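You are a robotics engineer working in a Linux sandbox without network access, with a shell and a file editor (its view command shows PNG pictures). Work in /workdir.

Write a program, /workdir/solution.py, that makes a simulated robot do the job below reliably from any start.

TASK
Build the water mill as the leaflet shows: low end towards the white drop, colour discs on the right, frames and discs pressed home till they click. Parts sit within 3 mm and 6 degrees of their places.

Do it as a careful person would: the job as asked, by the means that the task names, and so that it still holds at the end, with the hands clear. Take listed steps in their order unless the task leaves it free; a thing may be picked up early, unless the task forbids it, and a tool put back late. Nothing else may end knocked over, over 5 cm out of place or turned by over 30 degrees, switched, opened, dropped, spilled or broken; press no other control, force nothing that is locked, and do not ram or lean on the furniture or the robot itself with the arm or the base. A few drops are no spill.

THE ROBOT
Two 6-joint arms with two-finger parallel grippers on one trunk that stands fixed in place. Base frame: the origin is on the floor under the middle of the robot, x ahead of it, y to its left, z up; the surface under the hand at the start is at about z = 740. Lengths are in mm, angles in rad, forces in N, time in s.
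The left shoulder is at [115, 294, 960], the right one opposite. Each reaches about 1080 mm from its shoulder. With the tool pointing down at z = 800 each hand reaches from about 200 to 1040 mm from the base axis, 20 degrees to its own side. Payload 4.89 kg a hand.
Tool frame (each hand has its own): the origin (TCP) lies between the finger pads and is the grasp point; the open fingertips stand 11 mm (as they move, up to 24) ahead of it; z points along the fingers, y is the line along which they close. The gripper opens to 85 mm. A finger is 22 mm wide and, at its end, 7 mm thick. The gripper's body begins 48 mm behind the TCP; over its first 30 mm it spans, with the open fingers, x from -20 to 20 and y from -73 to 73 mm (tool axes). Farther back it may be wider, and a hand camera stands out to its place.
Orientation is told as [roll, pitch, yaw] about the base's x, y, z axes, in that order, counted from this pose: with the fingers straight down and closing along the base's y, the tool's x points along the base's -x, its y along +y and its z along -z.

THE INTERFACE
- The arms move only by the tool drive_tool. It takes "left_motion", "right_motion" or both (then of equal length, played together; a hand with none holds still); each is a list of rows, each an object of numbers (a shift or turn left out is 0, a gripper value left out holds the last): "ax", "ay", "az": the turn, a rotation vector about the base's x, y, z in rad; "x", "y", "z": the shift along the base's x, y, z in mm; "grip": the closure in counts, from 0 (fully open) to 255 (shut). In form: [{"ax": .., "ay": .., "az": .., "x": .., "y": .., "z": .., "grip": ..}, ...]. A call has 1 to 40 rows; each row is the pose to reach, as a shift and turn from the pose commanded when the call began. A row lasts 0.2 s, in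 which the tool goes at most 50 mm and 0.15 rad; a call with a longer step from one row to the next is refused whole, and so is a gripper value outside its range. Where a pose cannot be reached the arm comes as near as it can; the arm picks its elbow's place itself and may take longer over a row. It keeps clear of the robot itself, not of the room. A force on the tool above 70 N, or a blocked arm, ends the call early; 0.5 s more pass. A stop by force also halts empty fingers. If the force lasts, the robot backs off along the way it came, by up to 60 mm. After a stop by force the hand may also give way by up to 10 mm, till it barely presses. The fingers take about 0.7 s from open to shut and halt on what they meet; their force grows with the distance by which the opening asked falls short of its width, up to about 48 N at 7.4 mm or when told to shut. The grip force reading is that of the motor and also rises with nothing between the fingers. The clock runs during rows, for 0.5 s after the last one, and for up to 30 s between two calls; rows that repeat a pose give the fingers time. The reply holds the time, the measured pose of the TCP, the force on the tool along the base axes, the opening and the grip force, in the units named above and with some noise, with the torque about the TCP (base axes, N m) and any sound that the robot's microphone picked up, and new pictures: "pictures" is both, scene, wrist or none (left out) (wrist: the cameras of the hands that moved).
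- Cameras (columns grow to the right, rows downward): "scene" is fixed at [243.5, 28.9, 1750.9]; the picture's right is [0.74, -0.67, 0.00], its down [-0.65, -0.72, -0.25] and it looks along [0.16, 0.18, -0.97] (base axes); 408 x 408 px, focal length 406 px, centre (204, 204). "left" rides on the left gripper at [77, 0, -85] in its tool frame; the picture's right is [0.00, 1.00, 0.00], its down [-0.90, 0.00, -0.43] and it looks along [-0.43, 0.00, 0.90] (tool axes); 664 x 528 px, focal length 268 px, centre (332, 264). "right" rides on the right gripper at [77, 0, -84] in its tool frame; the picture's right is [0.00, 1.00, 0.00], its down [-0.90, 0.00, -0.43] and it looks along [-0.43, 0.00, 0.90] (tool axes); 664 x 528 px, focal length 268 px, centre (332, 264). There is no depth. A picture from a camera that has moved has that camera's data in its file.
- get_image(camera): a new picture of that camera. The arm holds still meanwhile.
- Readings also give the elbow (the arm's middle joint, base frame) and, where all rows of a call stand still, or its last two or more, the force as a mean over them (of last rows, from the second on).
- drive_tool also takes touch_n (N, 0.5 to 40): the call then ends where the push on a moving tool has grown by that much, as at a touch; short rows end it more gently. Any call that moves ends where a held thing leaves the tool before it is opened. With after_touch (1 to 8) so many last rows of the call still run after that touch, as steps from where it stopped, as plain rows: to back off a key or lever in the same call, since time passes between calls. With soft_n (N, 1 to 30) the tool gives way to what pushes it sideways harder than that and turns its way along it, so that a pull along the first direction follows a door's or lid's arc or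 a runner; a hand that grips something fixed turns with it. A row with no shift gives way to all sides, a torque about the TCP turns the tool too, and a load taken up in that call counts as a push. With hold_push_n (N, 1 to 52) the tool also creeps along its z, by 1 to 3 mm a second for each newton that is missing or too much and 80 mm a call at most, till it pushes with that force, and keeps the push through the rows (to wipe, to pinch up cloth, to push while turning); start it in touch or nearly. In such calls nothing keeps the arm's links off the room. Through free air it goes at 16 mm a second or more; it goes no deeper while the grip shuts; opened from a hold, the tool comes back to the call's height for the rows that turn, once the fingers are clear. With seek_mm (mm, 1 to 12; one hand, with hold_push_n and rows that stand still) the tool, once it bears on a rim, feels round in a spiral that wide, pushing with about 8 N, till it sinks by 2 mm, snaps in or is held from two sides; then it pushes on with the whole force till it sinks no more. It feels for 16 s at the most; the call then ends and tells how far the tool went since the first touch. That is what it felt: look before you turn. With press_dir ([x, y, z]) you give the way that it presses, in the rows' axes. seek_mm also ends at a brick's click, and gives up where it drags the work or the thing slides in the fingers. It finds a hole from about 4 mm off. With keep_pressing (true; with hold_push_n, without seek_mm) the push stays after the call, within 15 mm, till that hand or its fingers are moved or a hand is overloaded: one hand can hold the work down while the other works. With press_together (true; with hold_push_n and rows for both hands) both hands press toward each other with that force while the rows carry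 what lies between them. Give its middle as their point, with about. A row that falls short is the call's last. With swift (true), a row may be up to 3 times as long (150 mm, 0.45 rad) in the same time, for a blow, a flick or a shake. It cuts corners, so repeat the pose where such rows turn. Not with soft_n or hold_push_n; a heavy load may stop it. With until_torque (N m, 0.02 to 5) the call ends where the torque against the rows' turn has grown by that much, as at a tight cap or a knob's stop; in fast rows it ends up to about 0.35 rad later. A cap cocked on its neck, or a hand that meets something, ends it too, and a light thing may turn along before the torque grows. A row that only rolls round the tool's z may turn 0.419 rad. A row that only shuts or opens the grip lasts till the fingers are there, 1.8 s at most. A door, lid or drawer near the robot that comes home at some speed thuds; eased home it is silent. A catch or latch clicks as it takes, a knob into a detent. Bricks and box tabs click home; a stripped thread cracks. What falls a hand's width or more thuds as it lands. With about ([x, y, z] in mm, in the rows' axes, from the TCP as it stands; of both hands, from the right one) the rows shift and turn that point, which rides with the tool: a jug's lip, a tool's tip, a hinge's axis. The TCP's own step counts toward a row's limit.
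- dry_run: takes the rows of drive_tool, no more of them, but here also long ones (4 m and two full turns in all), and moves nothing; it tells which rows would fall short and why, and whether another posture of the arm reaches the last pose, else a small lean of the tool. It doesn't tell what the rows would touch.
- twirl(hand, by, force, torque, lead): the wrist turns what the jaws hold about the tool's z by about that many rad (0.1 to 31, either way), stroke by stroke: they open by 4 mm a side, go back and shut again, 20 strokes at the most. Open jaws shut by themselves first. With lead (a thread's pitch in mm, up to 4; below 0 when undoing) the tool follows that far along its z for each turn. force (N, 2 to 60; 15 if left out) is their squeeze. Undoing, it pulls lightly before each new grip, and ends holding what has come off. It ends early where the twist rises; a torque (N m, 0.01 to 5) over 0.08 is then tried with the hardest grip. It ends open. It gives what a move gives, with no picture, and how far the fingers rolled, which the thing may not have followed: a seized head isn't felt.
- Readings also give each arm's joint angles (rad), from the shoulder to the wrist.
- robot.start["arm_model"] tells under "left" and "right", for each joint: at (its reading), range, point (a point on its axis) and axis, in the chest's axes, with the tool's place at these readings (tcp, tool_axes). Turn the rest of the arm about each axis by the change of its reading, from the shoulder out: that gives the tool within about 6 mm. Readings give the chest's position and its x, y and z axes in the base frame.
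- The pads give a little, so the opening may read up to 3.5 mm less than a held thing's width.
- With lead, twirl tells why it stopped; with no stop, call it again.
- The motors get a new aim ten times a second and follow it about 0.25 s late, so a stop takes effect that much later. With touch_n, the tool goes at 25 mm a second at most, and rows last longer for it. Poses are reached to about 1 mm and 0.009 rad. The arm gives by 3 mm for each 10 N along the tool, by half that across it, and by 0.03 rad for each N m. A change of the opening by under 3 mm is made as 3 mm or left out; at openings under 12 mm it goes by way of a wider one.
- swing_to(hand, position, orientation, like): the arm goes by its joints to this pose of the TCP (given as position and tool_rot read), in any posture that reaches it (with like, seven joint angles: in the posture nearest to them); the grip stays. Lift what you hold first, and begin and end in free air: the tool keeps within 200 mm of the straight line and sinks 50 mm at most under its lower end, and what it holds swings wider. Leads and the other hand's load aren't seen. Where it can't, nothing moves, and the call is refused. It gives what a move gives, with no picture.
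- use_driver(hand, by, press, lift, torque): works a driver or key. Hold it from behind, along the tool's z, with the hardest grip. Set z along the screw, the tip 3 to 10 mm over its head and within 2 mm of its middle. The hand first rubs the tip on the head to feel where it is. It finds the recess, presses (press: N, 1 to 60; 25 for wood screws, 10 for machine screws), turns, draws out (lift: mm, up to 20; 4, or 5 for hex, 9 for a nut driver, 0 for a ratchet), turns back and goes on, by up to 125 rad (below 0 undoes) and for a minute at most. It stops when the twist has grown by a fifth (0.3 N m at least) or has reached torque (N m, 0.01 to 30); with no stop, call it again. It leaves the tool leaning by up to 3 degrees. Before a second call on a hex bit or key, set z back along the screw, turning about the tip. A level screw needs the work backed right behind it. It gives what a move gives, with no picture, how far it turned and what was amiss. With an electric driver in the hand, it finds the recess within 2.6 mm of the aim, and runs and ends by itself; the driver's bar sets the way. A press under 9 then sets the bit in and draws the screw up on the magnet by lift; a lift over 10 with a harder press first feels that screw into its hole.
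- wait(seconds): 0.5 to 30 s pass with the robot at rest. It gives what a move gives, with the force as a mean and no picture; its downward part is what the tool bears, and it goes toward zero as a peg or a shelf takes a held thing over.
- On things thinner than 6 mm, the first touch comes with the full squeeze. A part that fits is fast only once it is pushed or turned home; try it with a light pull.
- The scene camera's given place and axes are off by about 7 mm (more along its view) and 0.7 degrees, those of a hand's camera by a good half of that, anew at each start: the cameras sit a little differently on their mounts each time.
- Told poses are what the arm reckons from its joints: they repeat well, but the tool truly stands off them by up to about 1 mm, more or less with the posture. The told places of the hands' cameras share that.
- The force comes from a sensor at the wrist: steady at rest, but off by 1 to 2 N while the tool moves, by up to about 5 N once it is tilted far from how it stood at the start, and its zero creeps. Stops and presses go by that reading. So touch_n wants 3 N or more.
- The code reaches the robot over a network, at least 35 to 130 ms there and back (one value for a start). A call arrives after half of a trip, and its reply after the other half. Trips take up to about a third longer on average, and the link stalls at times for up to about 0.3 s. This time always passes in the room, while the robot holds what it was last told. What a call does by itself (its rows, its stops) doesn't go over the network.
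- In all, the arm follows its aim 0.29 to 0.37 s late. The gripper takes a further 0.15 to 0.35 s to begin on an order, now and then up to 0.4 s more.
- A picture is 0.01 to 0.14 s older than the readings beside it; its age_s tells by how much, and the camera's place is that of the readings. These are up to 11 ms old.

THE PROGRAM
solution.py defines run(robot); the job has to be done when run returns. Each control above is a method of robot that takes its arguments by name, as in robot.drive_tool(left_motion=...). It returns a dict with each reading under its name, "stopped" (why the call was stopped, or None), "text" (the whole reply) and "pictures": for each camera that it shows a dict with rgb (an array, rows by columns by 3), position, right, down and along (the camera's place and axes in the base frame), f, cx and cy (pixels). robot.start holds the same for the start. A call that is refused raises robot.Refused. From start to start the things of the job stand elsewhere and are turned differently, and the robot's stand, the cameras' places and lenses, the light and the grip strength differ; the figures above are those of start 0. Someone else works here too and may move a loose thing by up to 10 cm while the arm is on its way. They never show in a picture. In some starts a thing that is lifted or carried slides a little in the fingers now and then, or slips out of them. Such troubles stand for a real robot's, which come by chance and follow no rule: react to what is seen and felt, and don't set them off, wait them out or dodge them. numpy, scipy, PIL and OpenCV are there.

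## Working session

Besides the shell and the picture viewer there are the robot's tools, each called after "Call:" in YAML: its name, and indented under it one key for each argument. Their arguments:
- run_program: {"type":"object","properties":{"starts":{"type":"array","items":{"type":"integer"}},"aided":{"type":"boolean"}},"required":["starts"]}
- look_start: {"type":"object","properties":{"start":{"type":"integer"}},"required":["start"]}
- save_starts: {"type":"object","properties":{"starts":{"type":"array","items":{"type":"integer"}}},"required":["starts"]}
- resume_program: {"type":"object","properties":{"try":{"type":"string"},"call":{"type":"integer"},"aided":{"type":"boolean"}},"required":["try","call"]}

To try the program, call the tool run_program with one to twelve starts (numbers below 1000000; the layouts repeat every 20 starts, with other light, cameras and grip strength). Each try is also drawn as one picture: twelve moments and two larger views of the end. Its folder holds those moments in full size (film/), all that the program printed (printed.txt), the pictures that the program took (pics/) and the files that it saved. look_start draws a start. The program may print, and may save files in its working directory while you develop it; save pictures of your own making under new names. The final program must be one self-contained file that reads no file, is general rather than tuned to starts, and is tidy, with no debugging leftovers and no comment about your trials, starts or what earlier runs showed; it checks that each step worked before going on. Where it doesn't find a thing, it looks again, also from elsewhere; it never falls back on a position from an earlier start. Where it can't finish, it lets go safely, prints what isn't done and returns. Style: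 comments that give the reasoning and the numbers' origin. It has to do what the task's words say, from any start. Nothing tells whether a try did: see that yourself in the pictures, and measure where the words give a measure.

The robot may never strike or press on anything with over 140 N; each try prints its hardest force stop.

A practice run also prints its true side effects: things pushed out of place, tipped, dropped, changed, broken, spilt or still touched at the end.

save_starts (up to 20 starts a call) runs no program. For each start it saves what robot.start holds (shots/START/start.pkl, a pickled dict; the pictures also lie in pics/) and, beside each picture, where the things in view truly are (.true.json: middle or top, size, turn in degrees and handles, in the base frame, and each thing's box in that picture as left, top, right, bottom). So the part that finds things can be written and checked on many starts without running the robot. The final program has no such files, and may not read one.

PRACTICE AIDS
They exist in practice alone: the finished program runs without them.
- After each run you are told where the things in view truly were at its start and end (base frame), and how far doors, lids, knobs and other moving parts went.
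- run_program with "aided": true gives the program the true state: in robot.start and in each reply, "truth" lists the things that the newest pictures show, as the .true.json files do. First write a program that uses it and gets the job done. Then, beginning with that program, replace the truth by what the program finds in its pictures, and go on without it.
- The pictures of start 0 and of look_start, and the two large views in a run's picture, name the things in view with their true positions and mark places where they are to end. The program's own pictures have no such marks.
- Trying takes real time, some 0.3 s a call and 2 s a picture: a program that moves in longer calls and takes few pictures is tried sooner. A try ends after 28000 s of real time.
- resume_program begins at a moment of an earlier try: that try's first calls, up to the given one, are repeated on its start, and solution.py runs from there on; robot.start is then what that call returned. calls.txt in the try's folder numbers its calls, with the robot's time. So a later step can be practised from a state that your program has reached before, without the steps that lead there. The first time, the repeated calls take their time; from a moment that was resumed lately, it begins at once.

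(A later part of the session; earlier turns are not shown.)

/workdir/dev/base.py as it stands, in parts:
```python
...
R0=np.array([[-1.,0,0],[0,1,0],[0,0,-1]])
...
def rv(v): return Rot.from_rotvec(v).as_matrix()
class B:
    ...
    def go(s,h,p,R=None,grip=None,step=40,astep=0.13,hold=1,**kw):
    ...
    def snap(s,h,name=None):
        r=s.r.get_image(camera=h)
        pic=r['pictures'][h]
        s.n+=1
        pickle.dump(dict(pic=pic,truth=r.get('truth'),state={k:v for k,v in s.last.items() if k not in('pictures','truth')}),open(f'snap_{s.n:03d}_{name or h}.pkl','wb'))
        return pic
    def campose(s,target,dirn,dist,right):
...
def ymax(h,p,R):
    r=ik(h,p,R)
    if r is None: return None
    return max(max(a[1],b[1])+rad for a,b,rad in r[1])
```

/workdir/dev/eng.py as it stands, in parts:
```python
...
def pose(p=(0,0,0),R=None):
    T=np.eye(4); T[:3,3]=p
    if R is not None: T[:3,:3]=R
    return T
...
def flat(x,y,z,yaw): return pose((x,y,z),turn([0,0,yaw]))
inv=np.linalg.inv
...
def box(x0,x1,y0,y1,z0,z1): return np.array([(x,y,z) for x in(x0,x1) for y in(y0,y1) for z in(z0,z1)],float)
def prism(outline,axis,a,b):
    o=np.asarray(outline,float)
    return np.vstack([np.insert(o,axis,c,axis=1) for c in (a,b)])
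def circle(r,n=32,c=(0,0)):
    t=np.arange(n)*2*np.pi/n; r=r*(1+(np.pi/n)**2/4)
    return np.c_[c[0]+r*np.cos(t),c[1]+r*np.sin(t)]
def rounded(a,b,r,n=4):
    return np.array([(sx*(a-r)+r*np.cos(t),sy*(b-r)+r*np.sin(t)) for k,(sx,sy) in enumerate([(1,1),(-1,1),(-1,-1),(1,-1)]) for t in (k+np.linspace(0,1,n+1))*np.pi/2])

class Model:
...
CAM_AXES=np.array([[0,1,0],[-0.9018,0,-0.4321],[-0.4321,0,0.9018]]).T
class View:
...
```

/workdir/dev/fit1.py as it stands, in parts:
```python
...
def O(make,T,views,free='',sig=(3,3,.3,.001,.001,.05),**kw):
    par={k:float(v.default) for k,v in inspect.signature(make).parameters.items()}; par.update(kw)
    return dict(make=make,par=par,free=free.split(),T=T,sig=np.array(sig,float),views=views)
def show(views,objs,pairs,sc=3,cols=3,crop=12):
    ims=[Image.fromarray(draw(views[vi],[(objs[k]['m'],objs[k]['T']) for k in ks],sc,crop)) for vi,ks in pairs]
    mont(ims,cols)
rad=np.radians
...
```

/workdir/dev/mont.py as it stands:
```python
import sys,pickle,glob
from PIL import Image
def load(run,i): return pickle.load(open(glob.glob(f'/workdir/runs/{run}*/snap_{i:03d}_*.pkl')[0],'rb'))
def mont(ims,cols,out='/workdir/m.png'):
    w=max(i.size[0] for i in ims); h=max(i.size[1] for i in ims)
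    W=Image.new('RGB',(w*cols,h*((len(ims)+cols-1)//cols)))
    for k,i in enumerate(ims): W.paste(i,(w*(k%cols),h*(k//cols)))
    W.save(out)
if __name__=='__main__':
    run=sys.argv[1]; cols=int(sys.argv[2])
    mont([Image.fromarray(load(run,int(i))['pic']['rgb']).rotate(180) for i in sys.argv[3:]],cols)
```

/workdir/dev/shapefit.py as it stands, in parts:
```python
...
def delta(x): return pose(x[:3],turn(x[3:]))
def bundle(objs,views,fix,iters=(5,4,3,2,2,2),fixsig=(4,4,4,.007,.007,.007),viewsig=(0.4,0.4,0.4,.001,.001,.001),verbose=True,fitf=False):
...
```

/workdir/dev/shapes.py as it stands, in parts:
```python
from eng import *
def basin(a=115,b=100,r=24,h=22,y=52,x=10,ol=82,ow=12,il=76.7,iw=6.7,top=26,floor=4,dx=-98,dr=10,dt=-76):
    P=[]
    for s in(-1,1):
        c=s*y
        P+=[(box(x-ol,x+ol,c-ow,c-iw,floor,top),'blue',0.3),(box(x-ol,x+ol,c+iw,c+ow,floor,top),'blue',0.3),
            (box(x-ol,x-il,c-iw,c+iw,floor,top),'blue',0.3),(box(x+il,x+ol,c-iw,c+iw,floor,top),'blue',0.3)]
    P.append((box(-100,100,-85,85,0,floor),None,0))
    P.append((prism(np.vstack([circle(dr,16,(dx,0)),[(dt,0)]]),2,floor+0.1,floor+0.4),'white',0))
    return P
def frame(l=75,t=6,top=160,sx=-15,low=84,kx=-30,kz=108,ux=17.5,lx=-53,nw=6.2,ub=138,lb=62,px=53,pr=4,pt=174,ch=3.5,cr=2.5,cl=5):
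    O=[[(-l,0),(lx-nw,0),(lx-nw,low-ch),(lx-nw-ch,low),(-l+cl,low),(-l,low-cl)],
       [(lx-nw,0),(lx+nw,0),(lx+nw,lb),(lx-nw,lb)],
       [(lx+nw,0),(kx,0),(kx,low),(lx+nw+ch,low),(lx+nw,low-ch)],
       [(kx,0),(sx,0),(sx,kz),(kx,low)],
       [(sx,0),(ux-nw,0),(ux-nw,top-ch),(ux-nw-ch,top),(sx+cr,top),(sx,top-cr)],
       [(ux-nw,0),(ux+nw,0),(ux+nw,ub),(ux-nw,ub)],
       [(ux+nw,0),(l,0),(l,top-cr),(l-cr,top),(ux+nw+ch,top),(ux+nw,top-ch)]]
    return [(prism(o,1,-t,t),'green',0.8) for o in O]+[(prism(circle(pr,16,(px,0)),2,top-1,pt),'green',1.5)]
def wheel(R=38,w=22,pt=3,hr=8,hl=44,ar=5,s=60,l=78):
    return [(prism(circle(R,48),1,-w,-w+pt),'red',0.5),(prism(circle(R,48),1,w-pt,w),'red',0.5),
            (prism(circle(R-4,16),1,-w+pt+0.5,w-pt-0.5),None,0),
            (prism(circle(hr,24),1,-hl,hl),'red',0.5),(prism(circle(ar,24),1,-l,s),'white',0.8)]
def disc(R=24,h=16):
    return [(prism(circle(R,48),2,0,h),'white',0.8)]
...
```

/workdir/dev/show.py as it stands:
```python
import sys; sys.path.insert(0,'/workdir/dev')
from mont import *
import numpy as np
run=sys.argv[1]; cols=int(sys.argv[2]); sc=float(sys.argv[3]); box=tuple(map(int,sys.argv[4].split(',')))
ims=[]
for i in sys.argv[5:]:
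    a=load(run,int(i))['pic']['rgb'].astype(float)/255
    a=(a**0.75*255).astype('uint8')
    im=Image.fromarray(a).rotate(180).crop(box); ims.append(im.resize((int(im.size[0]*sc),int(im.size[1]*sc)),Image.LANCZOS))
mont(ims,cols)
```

View /workdir/m.png

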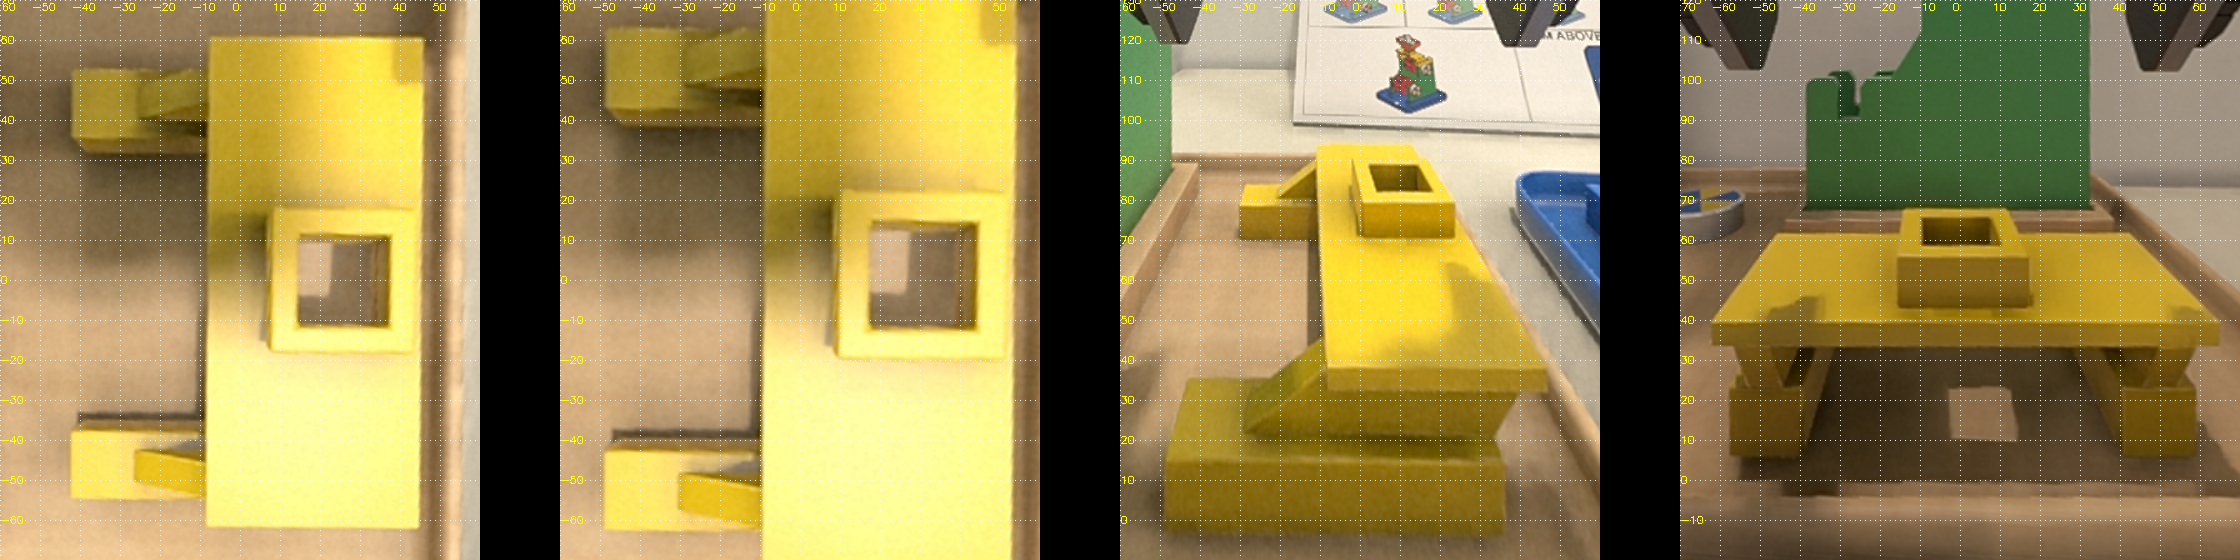

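```bash
cd /workdir; cat >> dev/base.py <<'EOF'
def view(b,h,target,az,el,dist,name,camlow=True,wall=590):
    az,el=np.radians([az,el])
    a=np.array([np.cos(az)*np.cos(el),np.sin(az)*np.cos(el),-np.sin(el)])
    right=np.array([-np.sin(az),np.cos(az),0])*(1 if camlow else -1)
    d=np.cross(a,right); t=np.radians(12)
    a2=a*np.cos(t)+d*np.sin(t)
    p,R=b.campose(np.array(target)-a*dist,a2,0,right)
    ym=ymax(h,p,R)
    if ym is None or ym>wall: print('skip',name,ym); return
    b.go(h,p,R,hold=3); b.snap(h,name)
def grip(b,h,c):
    b.last=b.r.drive_tool(**{h+'_motion':[{'grip':c}]*3})
    print('grip',c,b.last[h+'_opening'],b.last[h+'_grip_force'],b.last['stopped'])
def Rz(d): return rv([0,0,np.radians(d)])
def Rx(d): return rv([np.radians(d),0,0])
def Ry(d): return rv([0,np.radians(d),0])
EOF
cat > dev/e3.py <<'EOF'
def run(robot):
    b=B(robot)
    b.go('right',[400,-200,1100])
    b.go('left',[450,300,1000])
    b.go('left',[340,165,800],R0)
    for c in (0,50,100,130,160,190,220,255):
        grip(b,'left',c); b.snap('left','f%d'%c)
        b.go('left',[340,165,772],R0)
        r=b.go('left',[340,165,745],R0,step=1.0,hold=0,touch_n=4)
        b.go('left',[340,165,800],R0)
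    print(r['text'])
    grip(b,'left',0)
    b.go('left',[450,165,900],R0)
    T=[511,165,760]
    view(b,'left',T,0,60,250,'basin')
    view(b,'left',T,0,85,220,'basin')
    view(b,'left',T,-90,75,240,'basin')
    view(b,'left',T,-45,50,240,'basin')
    view(b,'left',T,45,60,240,'basin')
    view(b,'left',T,90,60,240,'basin')
    view(b,'left',[536,365,775],90,60,190,'bridge')
    view(b,'left',[396,376,753],90,60,170,'disc')
    # bridge by the collar
    R=Rz(94)@R0
    c=np.array([536,365,745.])+Rz(94)@[-27,0,0]
    b.go('left',c+[0,0,110],R,grip=110)
    b.go('left',c+[0,0,66],R,step=10); grip(b,'left',255); b.snap('left','bridgeheld')
    b.go('left',c+[0,0,200],R,step=20); b.snap('left','bridgeheld')
    b.go('left',[560,200,1000],R)
    R=Rx(-70)@R
    b.go('left',[560,170,1000],R)
    b.go('right',[450,-100,1000])
    view(b,'right',[560,110,975],90,10,170,'under')
    view(b,'right',[560,110,975],60,10,170,'under')
EOF
cat dev/base.py dev/e3.py > solution.py
```

```text
(no output)
```

Call:
run_program:
  starts: [0]
  aided: true

```text
start 0: the program ran to its end; ended at 117 s after 74 calls; force stops 0; side effects: mill bridge is still touched; picture: runs/004_start0/film.png
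truly, at the start (base frame, mm): mill basin middle [511.0, 165.0, 753.0], turned -91.0 degrees; paddle wheel middle [603.0, -105.0, 787.0], turned 93.0 degrees; paddle wheel middle [503.0, -104.0, 787.0], turned 93.0 degrees; yellow bridge middle [536.0, 365.0, 773.0], turned 4.0 degrees; orange hopper middle [408.0, -29.0, 784.0], turned -91.0 degrees; hopper strainer middle [408.0, -159.0, 763.0], turned -88.0 degrees; side frame middle [529.0, 521.0, 836.0], turned -86.0 degrees; colour disc middle [389.0, 476.0, 753.0], turned -61.0 degrees; side frame middle [532.0, 464.0, 836.0], turned -86.0 degrees; colour disc middle [396.0, 376.0, 753.0], turned -36.0 degrees; frame tray middle [488.0, 426.0, 752.0], turned -86.0 degrees; wheel tray middle [512.0, -96.0, 753.0], turned -91.0 degrees; water mill leaflet middle [824.0, 190.0, 873.0], turned -92.0 degrees
truly, at the end (base frame, mm): mill basin middle [511.0, 165.0, 753.0], turned -91.0 degrees; paddle wheel middle [603.0, -105.0, 787.0], turned 93.0 degrees; paddle wheel middle [503.0, -104.0, 787.0], turned 93.0 degrees; yellow bridge middle [559.0, 144.0, 962.0], turned 2.0 degrees; orange hopper middle [408.0, -29.0, 784.0], turned -91.0 degrees; hopper strainer middle [408.0, -159.0, 763.0], turned -88.0 degrees; side frame middle [529.0, 521.0, 836.0], turned -86.0 degrees; colour disc middle [389.0, 476.0, 753.0], turned -61.0 degrees; side frame middle [532.0, 464.0, 836.0], turned -86.0 degrees; colour disc middle [396.0, 376.0, 753.0], turned -36.0 degrees; water mill leaflet middle [824.0, 190.0, 873.0], turned -92.0 degrees; wheel tray middle [512.0, -96.0, 753.0], turned -91.0 degrees; frame tray middle [488.0, 426.0, 752.0], turned -86.0 degrees
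, 0.0, 0.0]
right_ft_force: [0.9, -0.3, 0.5]
right_wrist_torque: [0.05, 0.13, -0.01]
right_opening: 85.2
right_grip_force: 0.0
right_joint angles: [0.237, -0.26, 0.0, 1.904, 1.646, 1.569, 0.239]
right_elbow: [-48.0, -439.0, 1370.9]
left joints allow a turn about the tool's z of: [3.316, -2.618]
chest position: [-0.0, -0.1, 960.0]
chest axes: [[1.0, 0.0, 0.0], [0.0, 1.0, 0.0], [0.0, 0.0, 1.0]]
stopped in row 10 (left hand): the force on the tool changed by as much as was asked; the commanded pose now lies on the row's line, as far along as the tool got
grip 0 85.2 0.1 None
left go [450 165 900] err [0.1 0.  0.2] [-0.     0.002  0.002] None F [0.2, 0.8, 0.3] open 85.2 t 71.5
left go [483.7 165.  917.2] err [ 0.2 -0.1 -0.1] [0.004 0.002 0.003] None F [1.5, 0.5, -0.1] open 85.2 t 73.5
left go [555.3 165.  884.1] err [-0.3  0.1 -0.3] [-0.002 -0.005  0.   ] None F [0.1, 1.0, -0.4] open 85.2 t 75.7
left go [511.  148.1 909.2] err [0.3 0.  0.1] [-0.002  0.    -0.   ] None F [0.3, 0.1, -0.5] open 85.2 t 79.8
left go [477.2 198.8 902.4] err [-0.1 -0.1  0.1] [ 0.003 -0.001 -0.003] None F [0.9, 1.1, 0.5] open 85.2 t 82.8
left go [495.2 149.2 908.5] err [ 0.2 -0.4 -0.3] [ 0.001 -0.001  0.004] None F [1.2, 1.4, 0.3] open 85.2 t 86.8
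left go [511.  142.7 908.5] err [0.2 0.3 0.7] [-0.     0.002  0.001] None F [-0.2, 0.6, 0.2] open 85.2 t 89.7
left go [536.  367.7 880.2] err [-0.5 -0.5 -0.8] [-0.004 -0.002 -0.   ] None F [0.9, 0.9, 0.3] open 85.2 t 92.4
left go [396.  388.7 840.9] err [0.8 0.2 0.3] [-0.     0.002 -0.001] None F [1.2, 1.1, 1.1] open 85.2 t 94.7
left go [537.9 338.1 855. ] err [-0.5 -0.4 -0.4] [ 0.004 -0.002  0.001] None F [0.0, 0.7, 0.3] open 48.4 t 96.6
left go [537.9 338.1 811. ] err [0.1 0.1 0.6] [-0.002  0.003  0.002] None F [0.8, 0.1, 0.1] open 48.4 t 98.5
grip 255 34.0 47.8 None
left go [537.9 338.1 945. ] err [-0.5  0.  -0.3] [-0.004 -0.002 -0.004] None F [0.6, 0.7, -1.1] open 34.0 t 103.0
left go [ 560  200 1000] err [ 0.3  0.2 -0.5] [ 0.002 -0.003 -0.004] None F [0.4, 0.2, -0.7] open 34.0 t 104.9
left go [ 560  170 1000] err [-0.3  0.2  0.2] [-0.001  0.003  0.002] None F [-1.8, 1.5, -2.1] open 34.0 t 107.8
right go [ 450 -100 1000] err [0.1 0.5 0.4] [-0.001  0.    -0.002] None F [0.8, -0.4, -0.6] open 85.2 t 109.8
right go [ 560.    50.8 1041.2] err [-0.2 -1.   0.1] [ 0.005 -0.001 -0.004] None F [0.1, -1.8, -2.0] open 85.2 t 114.1
right go [ 530.4   58.8 1041.2] err [-0.   1.1  0.1] [-0.006 -0.     0.004] None F [2.1, -1.2, -0.7] open 85.2 t 116.4
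```

```bash
cd /workdir; grep -E "^grip|745\]|772" runs/004_start0/printed.txt | cut -c1-170; ls runs/004_start0/*.pkl | xargs -n1 basename | tr '\n' ' '; python3 dev/show.py 004 4 0.75 0,0,664,528 1 4 6 8 17 18 19 20
```

```text
grip 0 85.2 0.1 None
left go [340 165 772] err [ 0.1 -0.7 -0.8] [-0.     0.003  0.002] None F [0.3, 0.8, 0.6] open 85.2 t 8.9
left go [340 165 745] err [ 0.3 -0.4  6.2] [-0.     0.003  0.002] stopped in row 23 (left hand): the force on the tool changed by as much as was asked; the commanded pose
grip 50 68.4 0.1 None
left go [340 165 772] err [0.4 0.4 0.2] [-0.004 -0.     0.002] None F [0.4, 0.8, -0.2] open 68.4 t 18.6
left go [340 165 745] err [ 0.2  0.  12.3] [-0.002 -0.     0.002] stopped in row 19 (left hand): the force on the tool changed by as much as was asked; the commanded pose
grip 100 52.4 0.0 None
left go [340 165 772] err [ 0.3 -0.1 -0.1] [-0.     0.002  0.002] None F [0.2, 1.2, 1.0] open 52.4 t 27.7
left go [340 165 745] err [ 0.4 -0.3 15.8] [-0.     0.002  0.002] stopped in row 14 (left hand): the force on the tool changed by as much as was asked; the commanded pose
grip 130 41.2 0.0 None
left go [340 165 772] err [-0.1  0.1 -0.1] [0.004 0.002 0.003] None F [0.6, 1.1, 0.2] open 41.2 t 35.4
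left go [340 165 745] err [-0.1  0.3 17.7] [0.002 0.002 0.003] stopped in row 12 (left hand): the force on the tool changed by as much as was asked; the commanded pose no
grip 160 31.2 0.0 None
left go [340 165 772] err [-0.4 -0.2  0.4] [0.002 0.002 0.004] None F [0.5, 0.5, 0.3] open 31.2 t 42.6
left go [340 165 745] err [-0.3 -0.1 18.7] [0.002 0.    0.004] stopped in row 11 (left hand): the force on the tool changed by as much as was asked; the commanded pose no
grip 190 21.2 0.0 None
left go [340 165 772] err [-0.3 -0.1  0.2] [0.002 0.    0.002] None F [0.5, 1.3, 1.2] open 21.2 t 49.8
left go [340 165 745] err [ 0.1 -0.2 19.4] [0.002 0.    0.002] stopped in row 10 (left hand): the force on the tool changed by as much as was asked; the commanded pose no
grip 220 11.2 0.1 None
left go [340 165 772] err [-0.2  0.1 -0.2] [0.002 0.002 0.002] None F [0.0, 1.7, 0.3] open 11.2 t 56.7
left go [340 165 745] err [ 0.2  0.1 19.5] [0.002 0.002 0.002] stopped in row 10 (left hand): the force on the tool changed by as much as was asked; the commanded pose no
grip 255 0.0 34.6 None
left go [340 165 772] err [ 0.   0.  -0.2] [-0.004 -0.005  0.002] None F [0.1, 0.6, 0.1] open 0.0 t 63.5
left go [340 165 745] err [ 0.   0.1 19.2] [-0.004 -0.005  0.002] stopped in row 10 (left hand): the force on the tool changed by as much as was asked; the commanded pose
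grip 0 85.2 0.1 None
grip 255 34.0 47.8 None
snap_001_f0.pkl snap_002_f50.pkl snap_003_f100.pkl snap_004_f130.pkl snap_005_f160.pkl snap_006_f190.pkl snap_007_f220.pkl snap_008_f255.pkl snap_009_basin.pkl snap_010_basin.pkl snap_011_basin.pkl snap_012_basin.pkl snap_013_basin.pkl snap_014_basin.pkl snap_015_bridge.pkl snap_016_disc.pkl snap_017_bridgeheld.pkl snap_018_bridgeheld.pkl snap_019_under.pkl snap_020_under.pkl 
```

View /workdir/m.png

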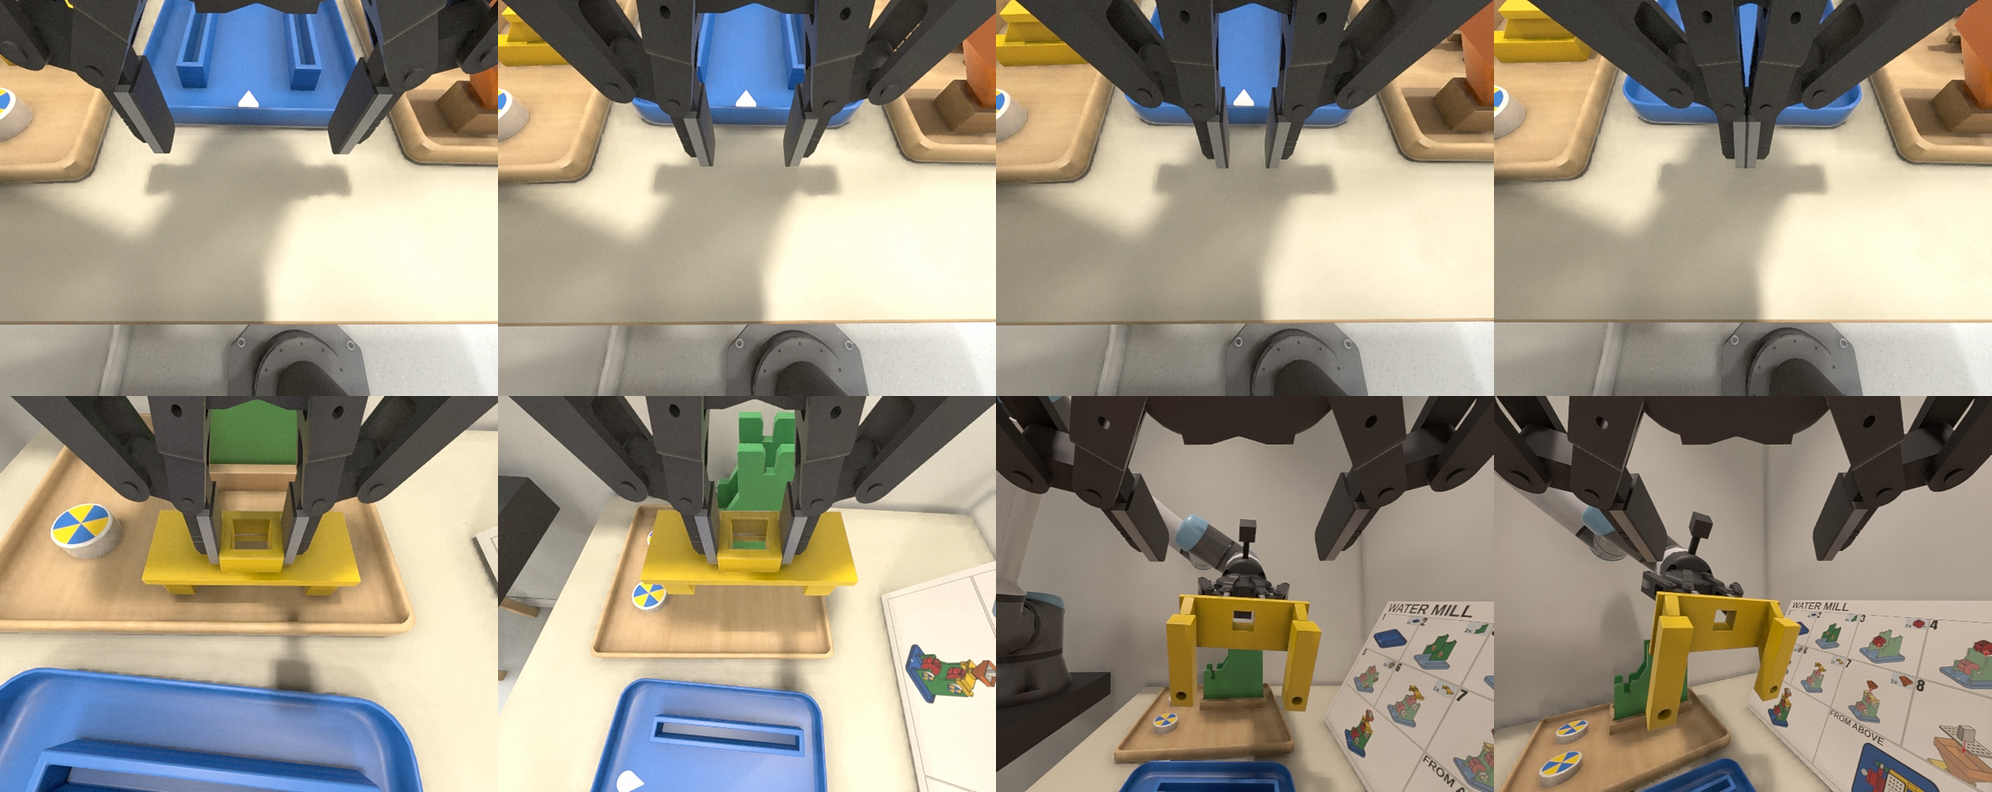

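```bash
cd /workdir; python3 - <<'EOF'
s=open('dev/shapes.py').read()
i=s.index('def frame(')
s='''from eng import *
def ring(outer,inner,z0,z1,col,r=0):
    n=len(outer)
    return [(prism([outer[i],outer[(i+1)%n],inner[(i+1)%n],inner[i]],2,z0,z1),col,r) for i in range(n)]
def well(a,b,ia,ib,z0,z1,c,col,r):
    return [(V+[c[0],c[1],0],col,r) for V in (box(-a,a,-b,-ib,z0,z1),box(-a,a,ib,b,z0,z1),box(-a,-ia,-ib,ib,z0,z1),box(ia,a,-ib,ib,z0,z1))]
def basin(a=115,b=100,r=24,h=22,y=52,x=10,ol=81.3,ow=11.8,il=76,iw=6.6,top=25,floor=4,dx=-92,dr=9.2,dt=-73,wl=2):
    P=well(ol,ow,il,iw,floor,top,(x,y),'blue',0.3)+well(ol,ow,il,iw,floor,top,(x,-y),'blue',0.3)
    P.append((box(-100,100,-85,85,0,floor),None,0))
    P.append((prism(np.vstack([circle(dr,16,(dx,0)),[(dt,0)]]),2,floor+0.1,floor+0.4),'white',0))
    P+=ring(rounded(a,b,r),rounded(a-wl,b-wl,r-wl),h-2,h,'blue',0.5)
    P+=ring(rounded(a,b,r),rounded(a-wl,b-wl,r-wl),8,h-2,None)
    return P
def bridge(y=52,rw=10,r0=-37,r1=47,rh=17,d0=-47,d1=7,dw=62,dz=36,dt=42,cx=-27,co=17,ci=11,h=56,g0=-37,g1=28,gw=5):
    P=[]
    for s in(-1,1):
        P.append((box(r0,r1,s*y-rw,s*y+rw,0,rh),'yellow',0.4))
        P.append((prism([(g0,rh),(g1,rh),(d1,dz),(g0,dz)],1,s*y-gw,s*y+gw),None,0))
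    P.append((box(d0,d1,-dw,dw,dz,dt),'yellow',0.3))
    return P+well(co,co,ci,ci,dt,h,(cx,0),'yellow',0.4)
def fingers(o=85.2,w=11,t=7,a=0,L=37.5,g=0):
    z=-31+np.sqrt(55.5**2-(o/2-6.5)**2)+a
    return [(box(-w,w,s*(o/2+g),s*(o/2+g+t),z-L,z),'dark',0.3) for s in(-1,1)]
'''+s[i:]
s=s.replace('top=160,sx=-15,low=84,kx=-30,kz=108,ux=17.5,lx=-53,nw=6.2,ub=138,lb=62,px=53,pr=4,pt=174,ch=3.5,cr=2.5,cl=5','top=159,sx=-14.5,low=83,kx=-30,kz=108,ux=18,lx=-52.5,nw=5.7,ub=137,lb=61,px=55.3,pr=3.8,pt=174,ch=4,cr=2.5,cl=4')
open('dev/shapes.py','w').write(s)
EOF
cat > dev/fit3.py <<'EOF'
from fit1 import *
views=[View(load('004',i)['pic'],'left') for i in range(9,17)]+[View(load('003',i)['pic'],'right' if i<15 else 'left') for i in (6,8,9,10,11,12,15,16,18,7)]
rack=Model([(box(-85,85,-45,45,-4,12.5),None,0)])
hand=Model([(box(-13,13,s*42,s*56,-50,12),None,0) for s in(-1,1)]+[(box(-20,20,s*38,s*75,-70,-22),None,0) for s in(-1,1)]+[(box(-38,38,-70,70,-140,-55),None,0)])
for v in views:
    tool=v.told@inv(pose([77,0,-84.5],CAM_AXES))
    v.hiders=[(rack,flat(530.5,492.5,749,rad(4))),(hand,tool)]
objs=[O(basin,flat(511.5,165,740,rad(-1)),[0,1,2,3,4,5,8,9,10,17],'y x ol ow il iw top dx dr dt a b r h'),
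      O(bridge,flat(536,365,745,rad(94)),[6,7,11,14,15,16],'y rw r0 r1 rh d0 d1 dw dz dt cx co ci h'),
      O(frame,flat(532,464,749,rad(4)),[6,7,12,13,16],'top sx low kx kz ux lx nw ub lb px pr ch cl l pt'),
      O(frame,flat(529,521,749,rad(4)),[12,13,16]),
      O(disc,flat(396,376,745,0),[6,7,11],'R h'),O(disc,flat(389,476,745,0),[6,7,11,12,16])]
fix={'left':delta(np.array([2,-3,5,0,0,0.])),'right':delta(np.array([-2,2,2,0,0,0.]))}
fix,dv=bundle(objs,views,fix,iters=(10,8,8,6,6,5,4,4,3,3,2,2,2),viewsig=(.1,.1,.1,.0003,.0003,.0003),verbose=False)
fix,dv=bundle(objs,views,fix,iters=(3,3,2,2,2),fitf=True)
print(np.round(dv,2)[:,:3].tolist())
pickle.dump(fix,open('dev/fix0.pkl','wb'))
show(views,objs,[(0,[0]),(3,[0]),(10,[0]),(6,[1]),(15,[1]),(7,[4,5])],2)
EOF
time python3 dev/fit3.py 2>&1 | tail -14
```

```text
f,k1 [0.0033506  0.00045857]
f,k1 [0.00191692 0.00035344]
f,k1 [0.00194355 0.00029442]
f,k1 [0.00193617 0.00029594]
res [(0, 1452, 0.33), (1, 1456, 0.34), (2, 1368, 0.34), (3, 1330, 0.33), (4, 1286, 0.38), (5, 1425, 0.38), (8, 1240, 0.39), (9, 1532, 0.3), (10, 1510, 0.42), (17, 998, 0.36), (6, 464, 0.25), (7, 309, 0.28), (11, 467, 0.27), (14, 394, 0.24), (15, 469, 0.29), (16, 379, 0.21), (6, 232, 0.28), (7, 110, 0.27), (12, 322, 0.23), (13, 419, 0.29), (16, 466, 0.32), (12, 129, 0.42), (13, 261, 0.37), (16, 394, 0.33), (6, 84, 0.55), (7, 80, 0.45), (11, 81, 0.36), (6, 74, 0.42), (7, 83, 0.46), (11, 83, 0.32), (12, 83, 0.49), (16, 36, 0.28)]
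left fix [ 2.09 -2.86 10.14] [ 0.09 -0.38 -0.24] sd [0.21 0.21 0.29]
right fix [-1.3   2.29  4.72] [-0.04  0.03  0.22] sd [0.25 0.24 0.29]
basin [511.79 165.36 739.98] [ 0.03 -0.15 -0.87] y=52.03(0.1) x=11.95(0.1) ol=80.82(0.1) ow=6.81(0.0) il=75.45(0.1) iw=6.24(0.0) top=25.57(0.1) dx=-89.85(0.2) dr=9.17(0.1) dt=-70.25(0.2) a=114.40(0.2) b=99.18(0.2) r=24.57(0.1) h=22.25(0.1)
bridge [537.19 366.1  745.07] [-1.10e-01 -6.00e-02  9.36e+01] y=52.06(0.1) rw=9.92(0.0) r0=-36.70(1.8) r1=47.11(1.8) rh=18.06(0.1) d0=-46.91(1.8) d1=7.21(1.8) dw=62.11(0.1) dz=35.48(0.1) dt=41.40(0.1) cx=-24.84(1.8) co=16.89(0.0) ci=10.66(0.1) h=55.08(0.1)
frame [532.76 465.43 749.02] [-0.02 -0.04  3.7 ] top=159.55(0.4) sx=-14.12(0.1) low=84.50(0.4) kx=-30.20(0.3) kz=110.03(0.5) ux=17.98(0.2) lx=-52.08(0.1) nw=5.66(0.1) ub=137.86(0.4) lb=62.62(0.4) px=55.09(0.2) pr=3.69(0.1) ch=3.63(0.1) cl=3.40(0.3) l=74.98(0.1) pt=173.85(0.5)
frame [529.41 522.81 749.63] [0.02 0.07 3.69] 
disc [397.12 374.63 744.86] [-0.   -0.    0.06] R=22.44(0.1) h=17.78(0.2)
disc [389.71 475.88 744.56] [ 0.01 -0.   -0.34] 
[[-0.26, -0.42, 0.11], [-0.22, 0.1, -0.28], [-0.32, 0.33, -0.16], [0.38, 0.18, 0.41], [-0.2, -0.43, 0.08], [0.38, 0.35, -0.04], [0.19, 0.12, 0.08], [0.18, -0.16, 0.22], [0.22, 0.1, -0.16], [0.16, -0.24, 0.11], [-0.21, 0.15, 0.14], [-0.32, -0.0, -0.01], [-0.17, -0.0, -0.24], [0.05, -0.13, 0.19], [-0.12, -0.01, -0.16], [-0.05, -0.15, -0.06], [0.06, 0.06, -0.09], [0.26, 0.16, 0.02]]
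real	0m22.927s
user	0m37.472s
sys	0m0.364s
```

View /workdir/m.png

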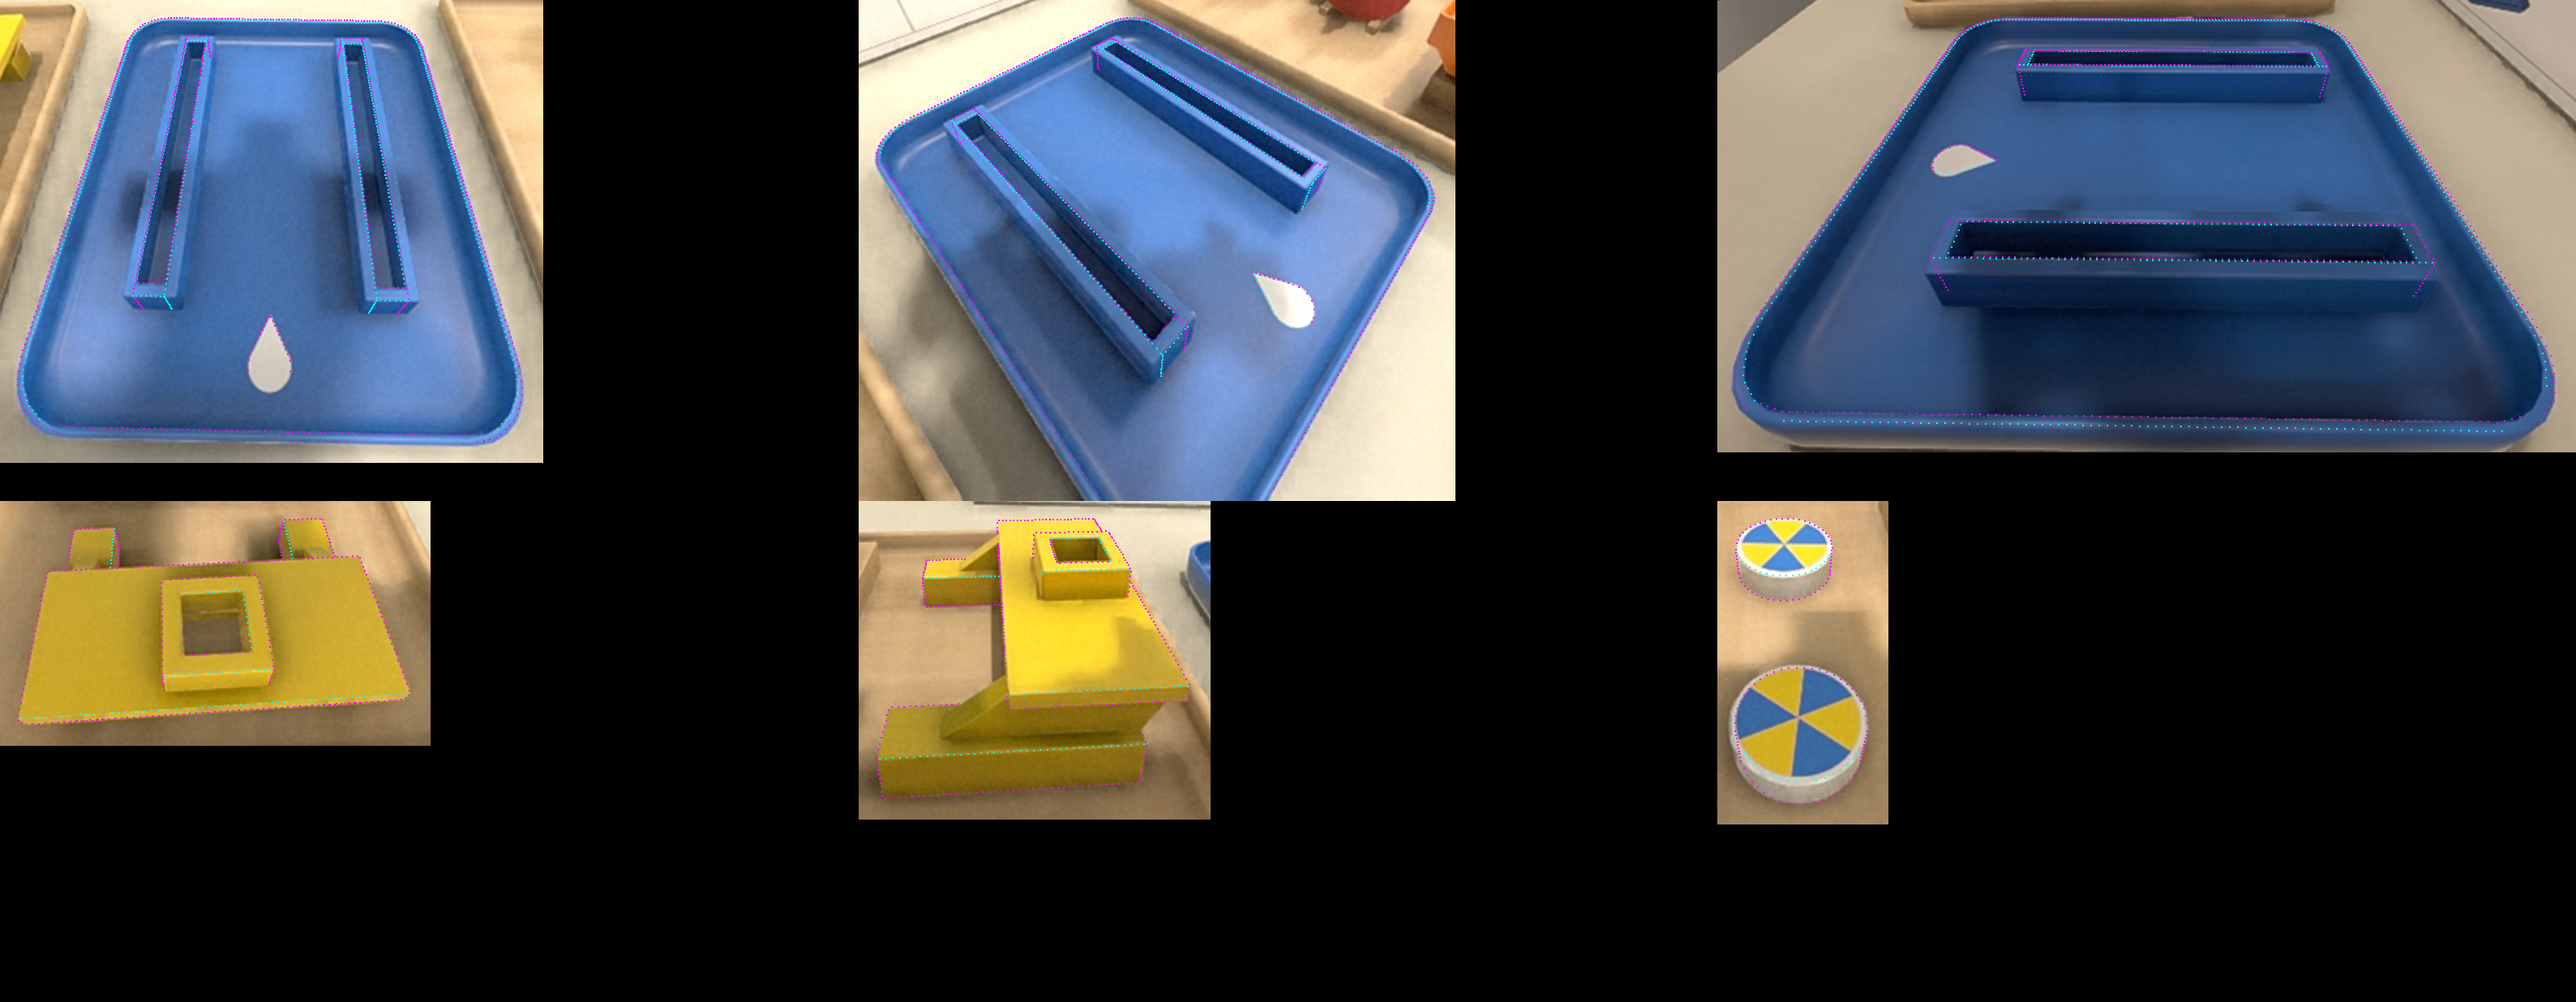

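```bash
cd /workdir; cat > dev/e4.py <<'EOF'
def run(robot):
    b=B(robot)
    b.go('right',[400,-200,1100])
    b.go('left',[450,300,1000])
    b.go('left',[520,200,950],R0,grip=165,hold=3)
    def st(tag):
        p=robot.get_image(camera='left')['pictures']['left'] if 0 else None
        print(tag,b.last['left_position'],b.last['left_tool_rot'],b.last['left_joint angles'])
    st('0')
    for k in range(8):
        b.last=robot.drive_tool(left_motion=[{'y':0.2}]*2); st('y')
    for k in range(8):
        b.last=robot.drive_tool(left_motion=[{'ax':0.001}]*2); st('ax')
    for k in range(5):
        b.last=robot.drive_tool(left_motion=[{'ax':-0.001}]*2); st('-ax')
    for k in range(3):
        b.last=robot.wait(seconds=1); st('w')
    b.go('left',[520,200,950],Rz(90)@Ry(0)@R0)
    b.go('left',[520,200,950],Rx(-60)@Rz(90)@R0)
    b.go('right',[450,-100,1000])
    view(b,'right',[520,190,950],90,70,140,'finger')
    b.go('right',[450,-100,1000])
    b.go('right',[400,-200,1100],R0)
    Rf=Rz(3.7); o=np.array([532.7,465.4,749])
    R=Rf@Rx(35)@Rz(90)@R0
    tip=o+Rf@[-0.85,2,149.5]; p=tip-R[:,2]*23.8
    print('ymax',ymax('left',p,R))
    b.go('left',[520,300,1000],R)
    b.go('left',p+[0,0,40],R,hold=3); b.snap('left','pre')
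    b.go('left',p,R,step=2,touch_n=4); b.snap('left','at')
    grip(b,'left',255); b.snap('left','held')
    b.go('left',b.pose('left')[0]+[0,0,40],step=5); b.snap('left','held')
    print(robot.wait(seconds=1)['left_ft_force'])
    b.go('left',b.pose('left')[0]+[0,0,70],step=15)
    b.go('left',[520,220,1030],step=20); b.snap('left','held')
    b.go('right',[450,-100,1000])
    view(b,'right',[520,240,880],90,25,170,'bottom')
    view(b,'right',[470,240,870],60,25,150,'bottom')
EOF
cat dev/base.py dev/e4.py > solution.py
```

```text
(no output)
```

Call:
run_program:
  starts: [0]
  aided: true

```text
start 0: the program ran to its end; ended at 84 s after 52 calls; force stops 1, the hardest at 92 N; side effects: mill frame2 is still touched; picture: runs/005_start0/film.png
truly, at the start (base frame, mm): mill basin middle [511.0, 165.0, 753.0], turned -91.0 degrees; paddle wheel middle [603.0, -105.0, 787.0], turned 93.0 degrees; paddle wheel middle [503.0, -104.0, 787.0], turned 93.0 degrees; yellow bridge middle [536.0, 365.0, 773.0], turned 4.0 degrees; orange hopper middle [408.0, -29.0, 784.0], turned -91.0 degrees; hopper strainer middle [408.0, -159.0, 763.0], turned -88.0 degrees; side frame middle [529.0, 521.0, 836.0], turned -86.0 degrees; colour disc middle [389.0, 476.0, 753.0], turned -61.0 degrees; side frame middle [532.0, 464.0, 836.0], turned -86.0 degrees; colour disc middle [396.0, 376.0, 753.0], turned -36.0 degrees; frame tray middle [488.0, 426.0, 752.0], turned -86.0 degrees; wheel tray middle [512.0, -96.0, 753.0], turned -91.0 degrees; water mill leaflet middle [824.0, 190.0, 873.0], turned -92.0 degrees
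truly, at the end (base frame, mm): mill basin middle [511.0, 165.0, 753.0], turned -91.0 degrees; paddle wheel middle [603.0, -105.0, 787.0], turned 93.0 degrees; paddle wheel middle [503.0, -104.0, 787.0], turned 93.0 degrees; yellow bridge middle [536.0, 365.0, 773.0], turned 4.0 degrees; hopper strainer middle [408.0, -159.0, 763.0], turned -88.0 degrees; side frame middle [529.0, 521.0, 836.0], turned -86.0 degrees; colour disc middle [389.0, 476.0, 753.0], turned -61.0 degrees; side frame middle [519.0, 257.0, 938.0], turned -84.0 degrees; colour disc middle [396.0, 376.0, 753.0], turned -36.0 degrees; frame tray middle [488.0, 426.0, 752.0], turned -86.0 degrees; water mill leaflet middle [824.0, 190.0, 873.0], turned -92.0 degrees; wheel tray middle [512.0, -96.0, 753.0], turned -91.0 degrees
004, 0.002] [0.182, 0.117, 0.0, 1.957, 2.07, 1.578, 0.183]
-ax [519.6, 201.1, 950.3] [0.002, -0.004, 0.002] [0.18, 0.113, 0.0, 1.963, 2.08, 1.574, 0.182]
w [519.6, 201.1, 950.4] [0.002, -0.004, 0.002] [0.18, 0.113, 0.0, 1.963, 2.08, 1.574, 0.182]
w [519.6, 201.1, 950.4] [0.002, -0.004, 0.002] [0.18, 0.113, 0.0, 1.963, 2.08, 1.574, 0.182]
w [519.6, 201.1, 950.4] [0.002, -0.004, 0.002] [0.18, 0.113, 0.0, 1.963, 2.08, 1.574, 0.182]
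left go [520 200 950] err [ 0.8  0.4 -0.8] [-0.005 -0.002 -0.002] None F [0.3, 1.4, 0.2] open 30.4 t 38.9
left go [520 200 950] err [-0.1  0.   0.6] [-0.002  0.001 -0.006] None F [-1.2, 1.1, -0.9] open 30.4 t 41.7
right go [ 450 -100 1000] err [0.  0.2 0.2] [-0.001  0.     0.   ] None F [0.2, -0.4, 0.7] open 85.2 t 43.5
right go [ 520.   228.1 1006.2] err [ 0.3  0.  -0.4] [ 0.005 -0.002  0.003] None F [0.4, -4.7, 0.3] open 85.2 t 47.5
right go [ 450 -100 1000] err [-0.6 -0.1  0.4] [-0.004 -0.    -0.003] None F [1.0, -0.6, -0.1] open 85.2 t 50.5
right go [ 400 -200 1100] err [ 0.  -0.2  0.5] [ 0.002  0.002 -0.001] None F [1.1, 0.0, -0.7] open 85.2 t 54.0
ymax 497.9115024473755
left go [ 520  300 1000] err [ 0.5  0.  -0.5] [ 0.    -0.002  0.   ] None F [-0.3, 1.1, 0.5] open 30.4 t 57.6
left go [532.6 453.7 958. ] err [-0.6  0.2  1. ] [0.    0.    0.002] None F [0.7, 1.3, 0.6] open 30.4 t 59.7
left go [532.6 453.7 918. ] err [-0.1 -0.5  0.8] [ 0.002 -0.001  0.   ] stopped in row 22 (left hand): the force on the tool changed by as much as was asked; the commanded pose now lies on the row's line, as far along as the tool got F [-0.2, 1.6, 1.5] open 30.4 t 65.0
grip 255 26.4 47.7 None
left go [532.5 453.2 959.1] err [-0.1  0.4 -0.3] [-0.     0.002  0.001] None F [1.1, 2.1, -0.8] open 26.4 t 69.6
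[0.7, 2.2, -0.7]
left go [ 532.4  453.6 1028.8] err [ 0.1 -0.1  0. ] [0. 0. 0.] None F [0.5, 1.5, -0.7] open 26.4 t 73.3
left go [ 520  220 1030] err [-0.1 -0.4  0.1] [-0.002 -0.002 -0.   ] None F [0.8, 1.6, -0.2] open 26.4 t 76.7
right go [ 450 -100 1000] err [-0.3  0.3  0.2] [-0.002  0.     0.   ] None F [0.5, -1.0, -0.1] open 85.2 t 78.6
right go [520.  200.  959.3] err [ -9.5 -51.7  14.1] [ 0.094  0.076 -0.166] stopped in row 15 (left hand): the force on the tool passed its limit at 92 N (the readings are from after the stop) (hand on the other arm); the commanded pose is now the measured one F [-0.1, -3.5, 0.2] open 85.2 t 82.0
right go [459.1 221.1 940.8] err [ 0.5 -1.9 -2.2] [-0.038  0.029 -0.003] None F [1.8, -1.9, -0.2] open 85.2 t 84.1
```

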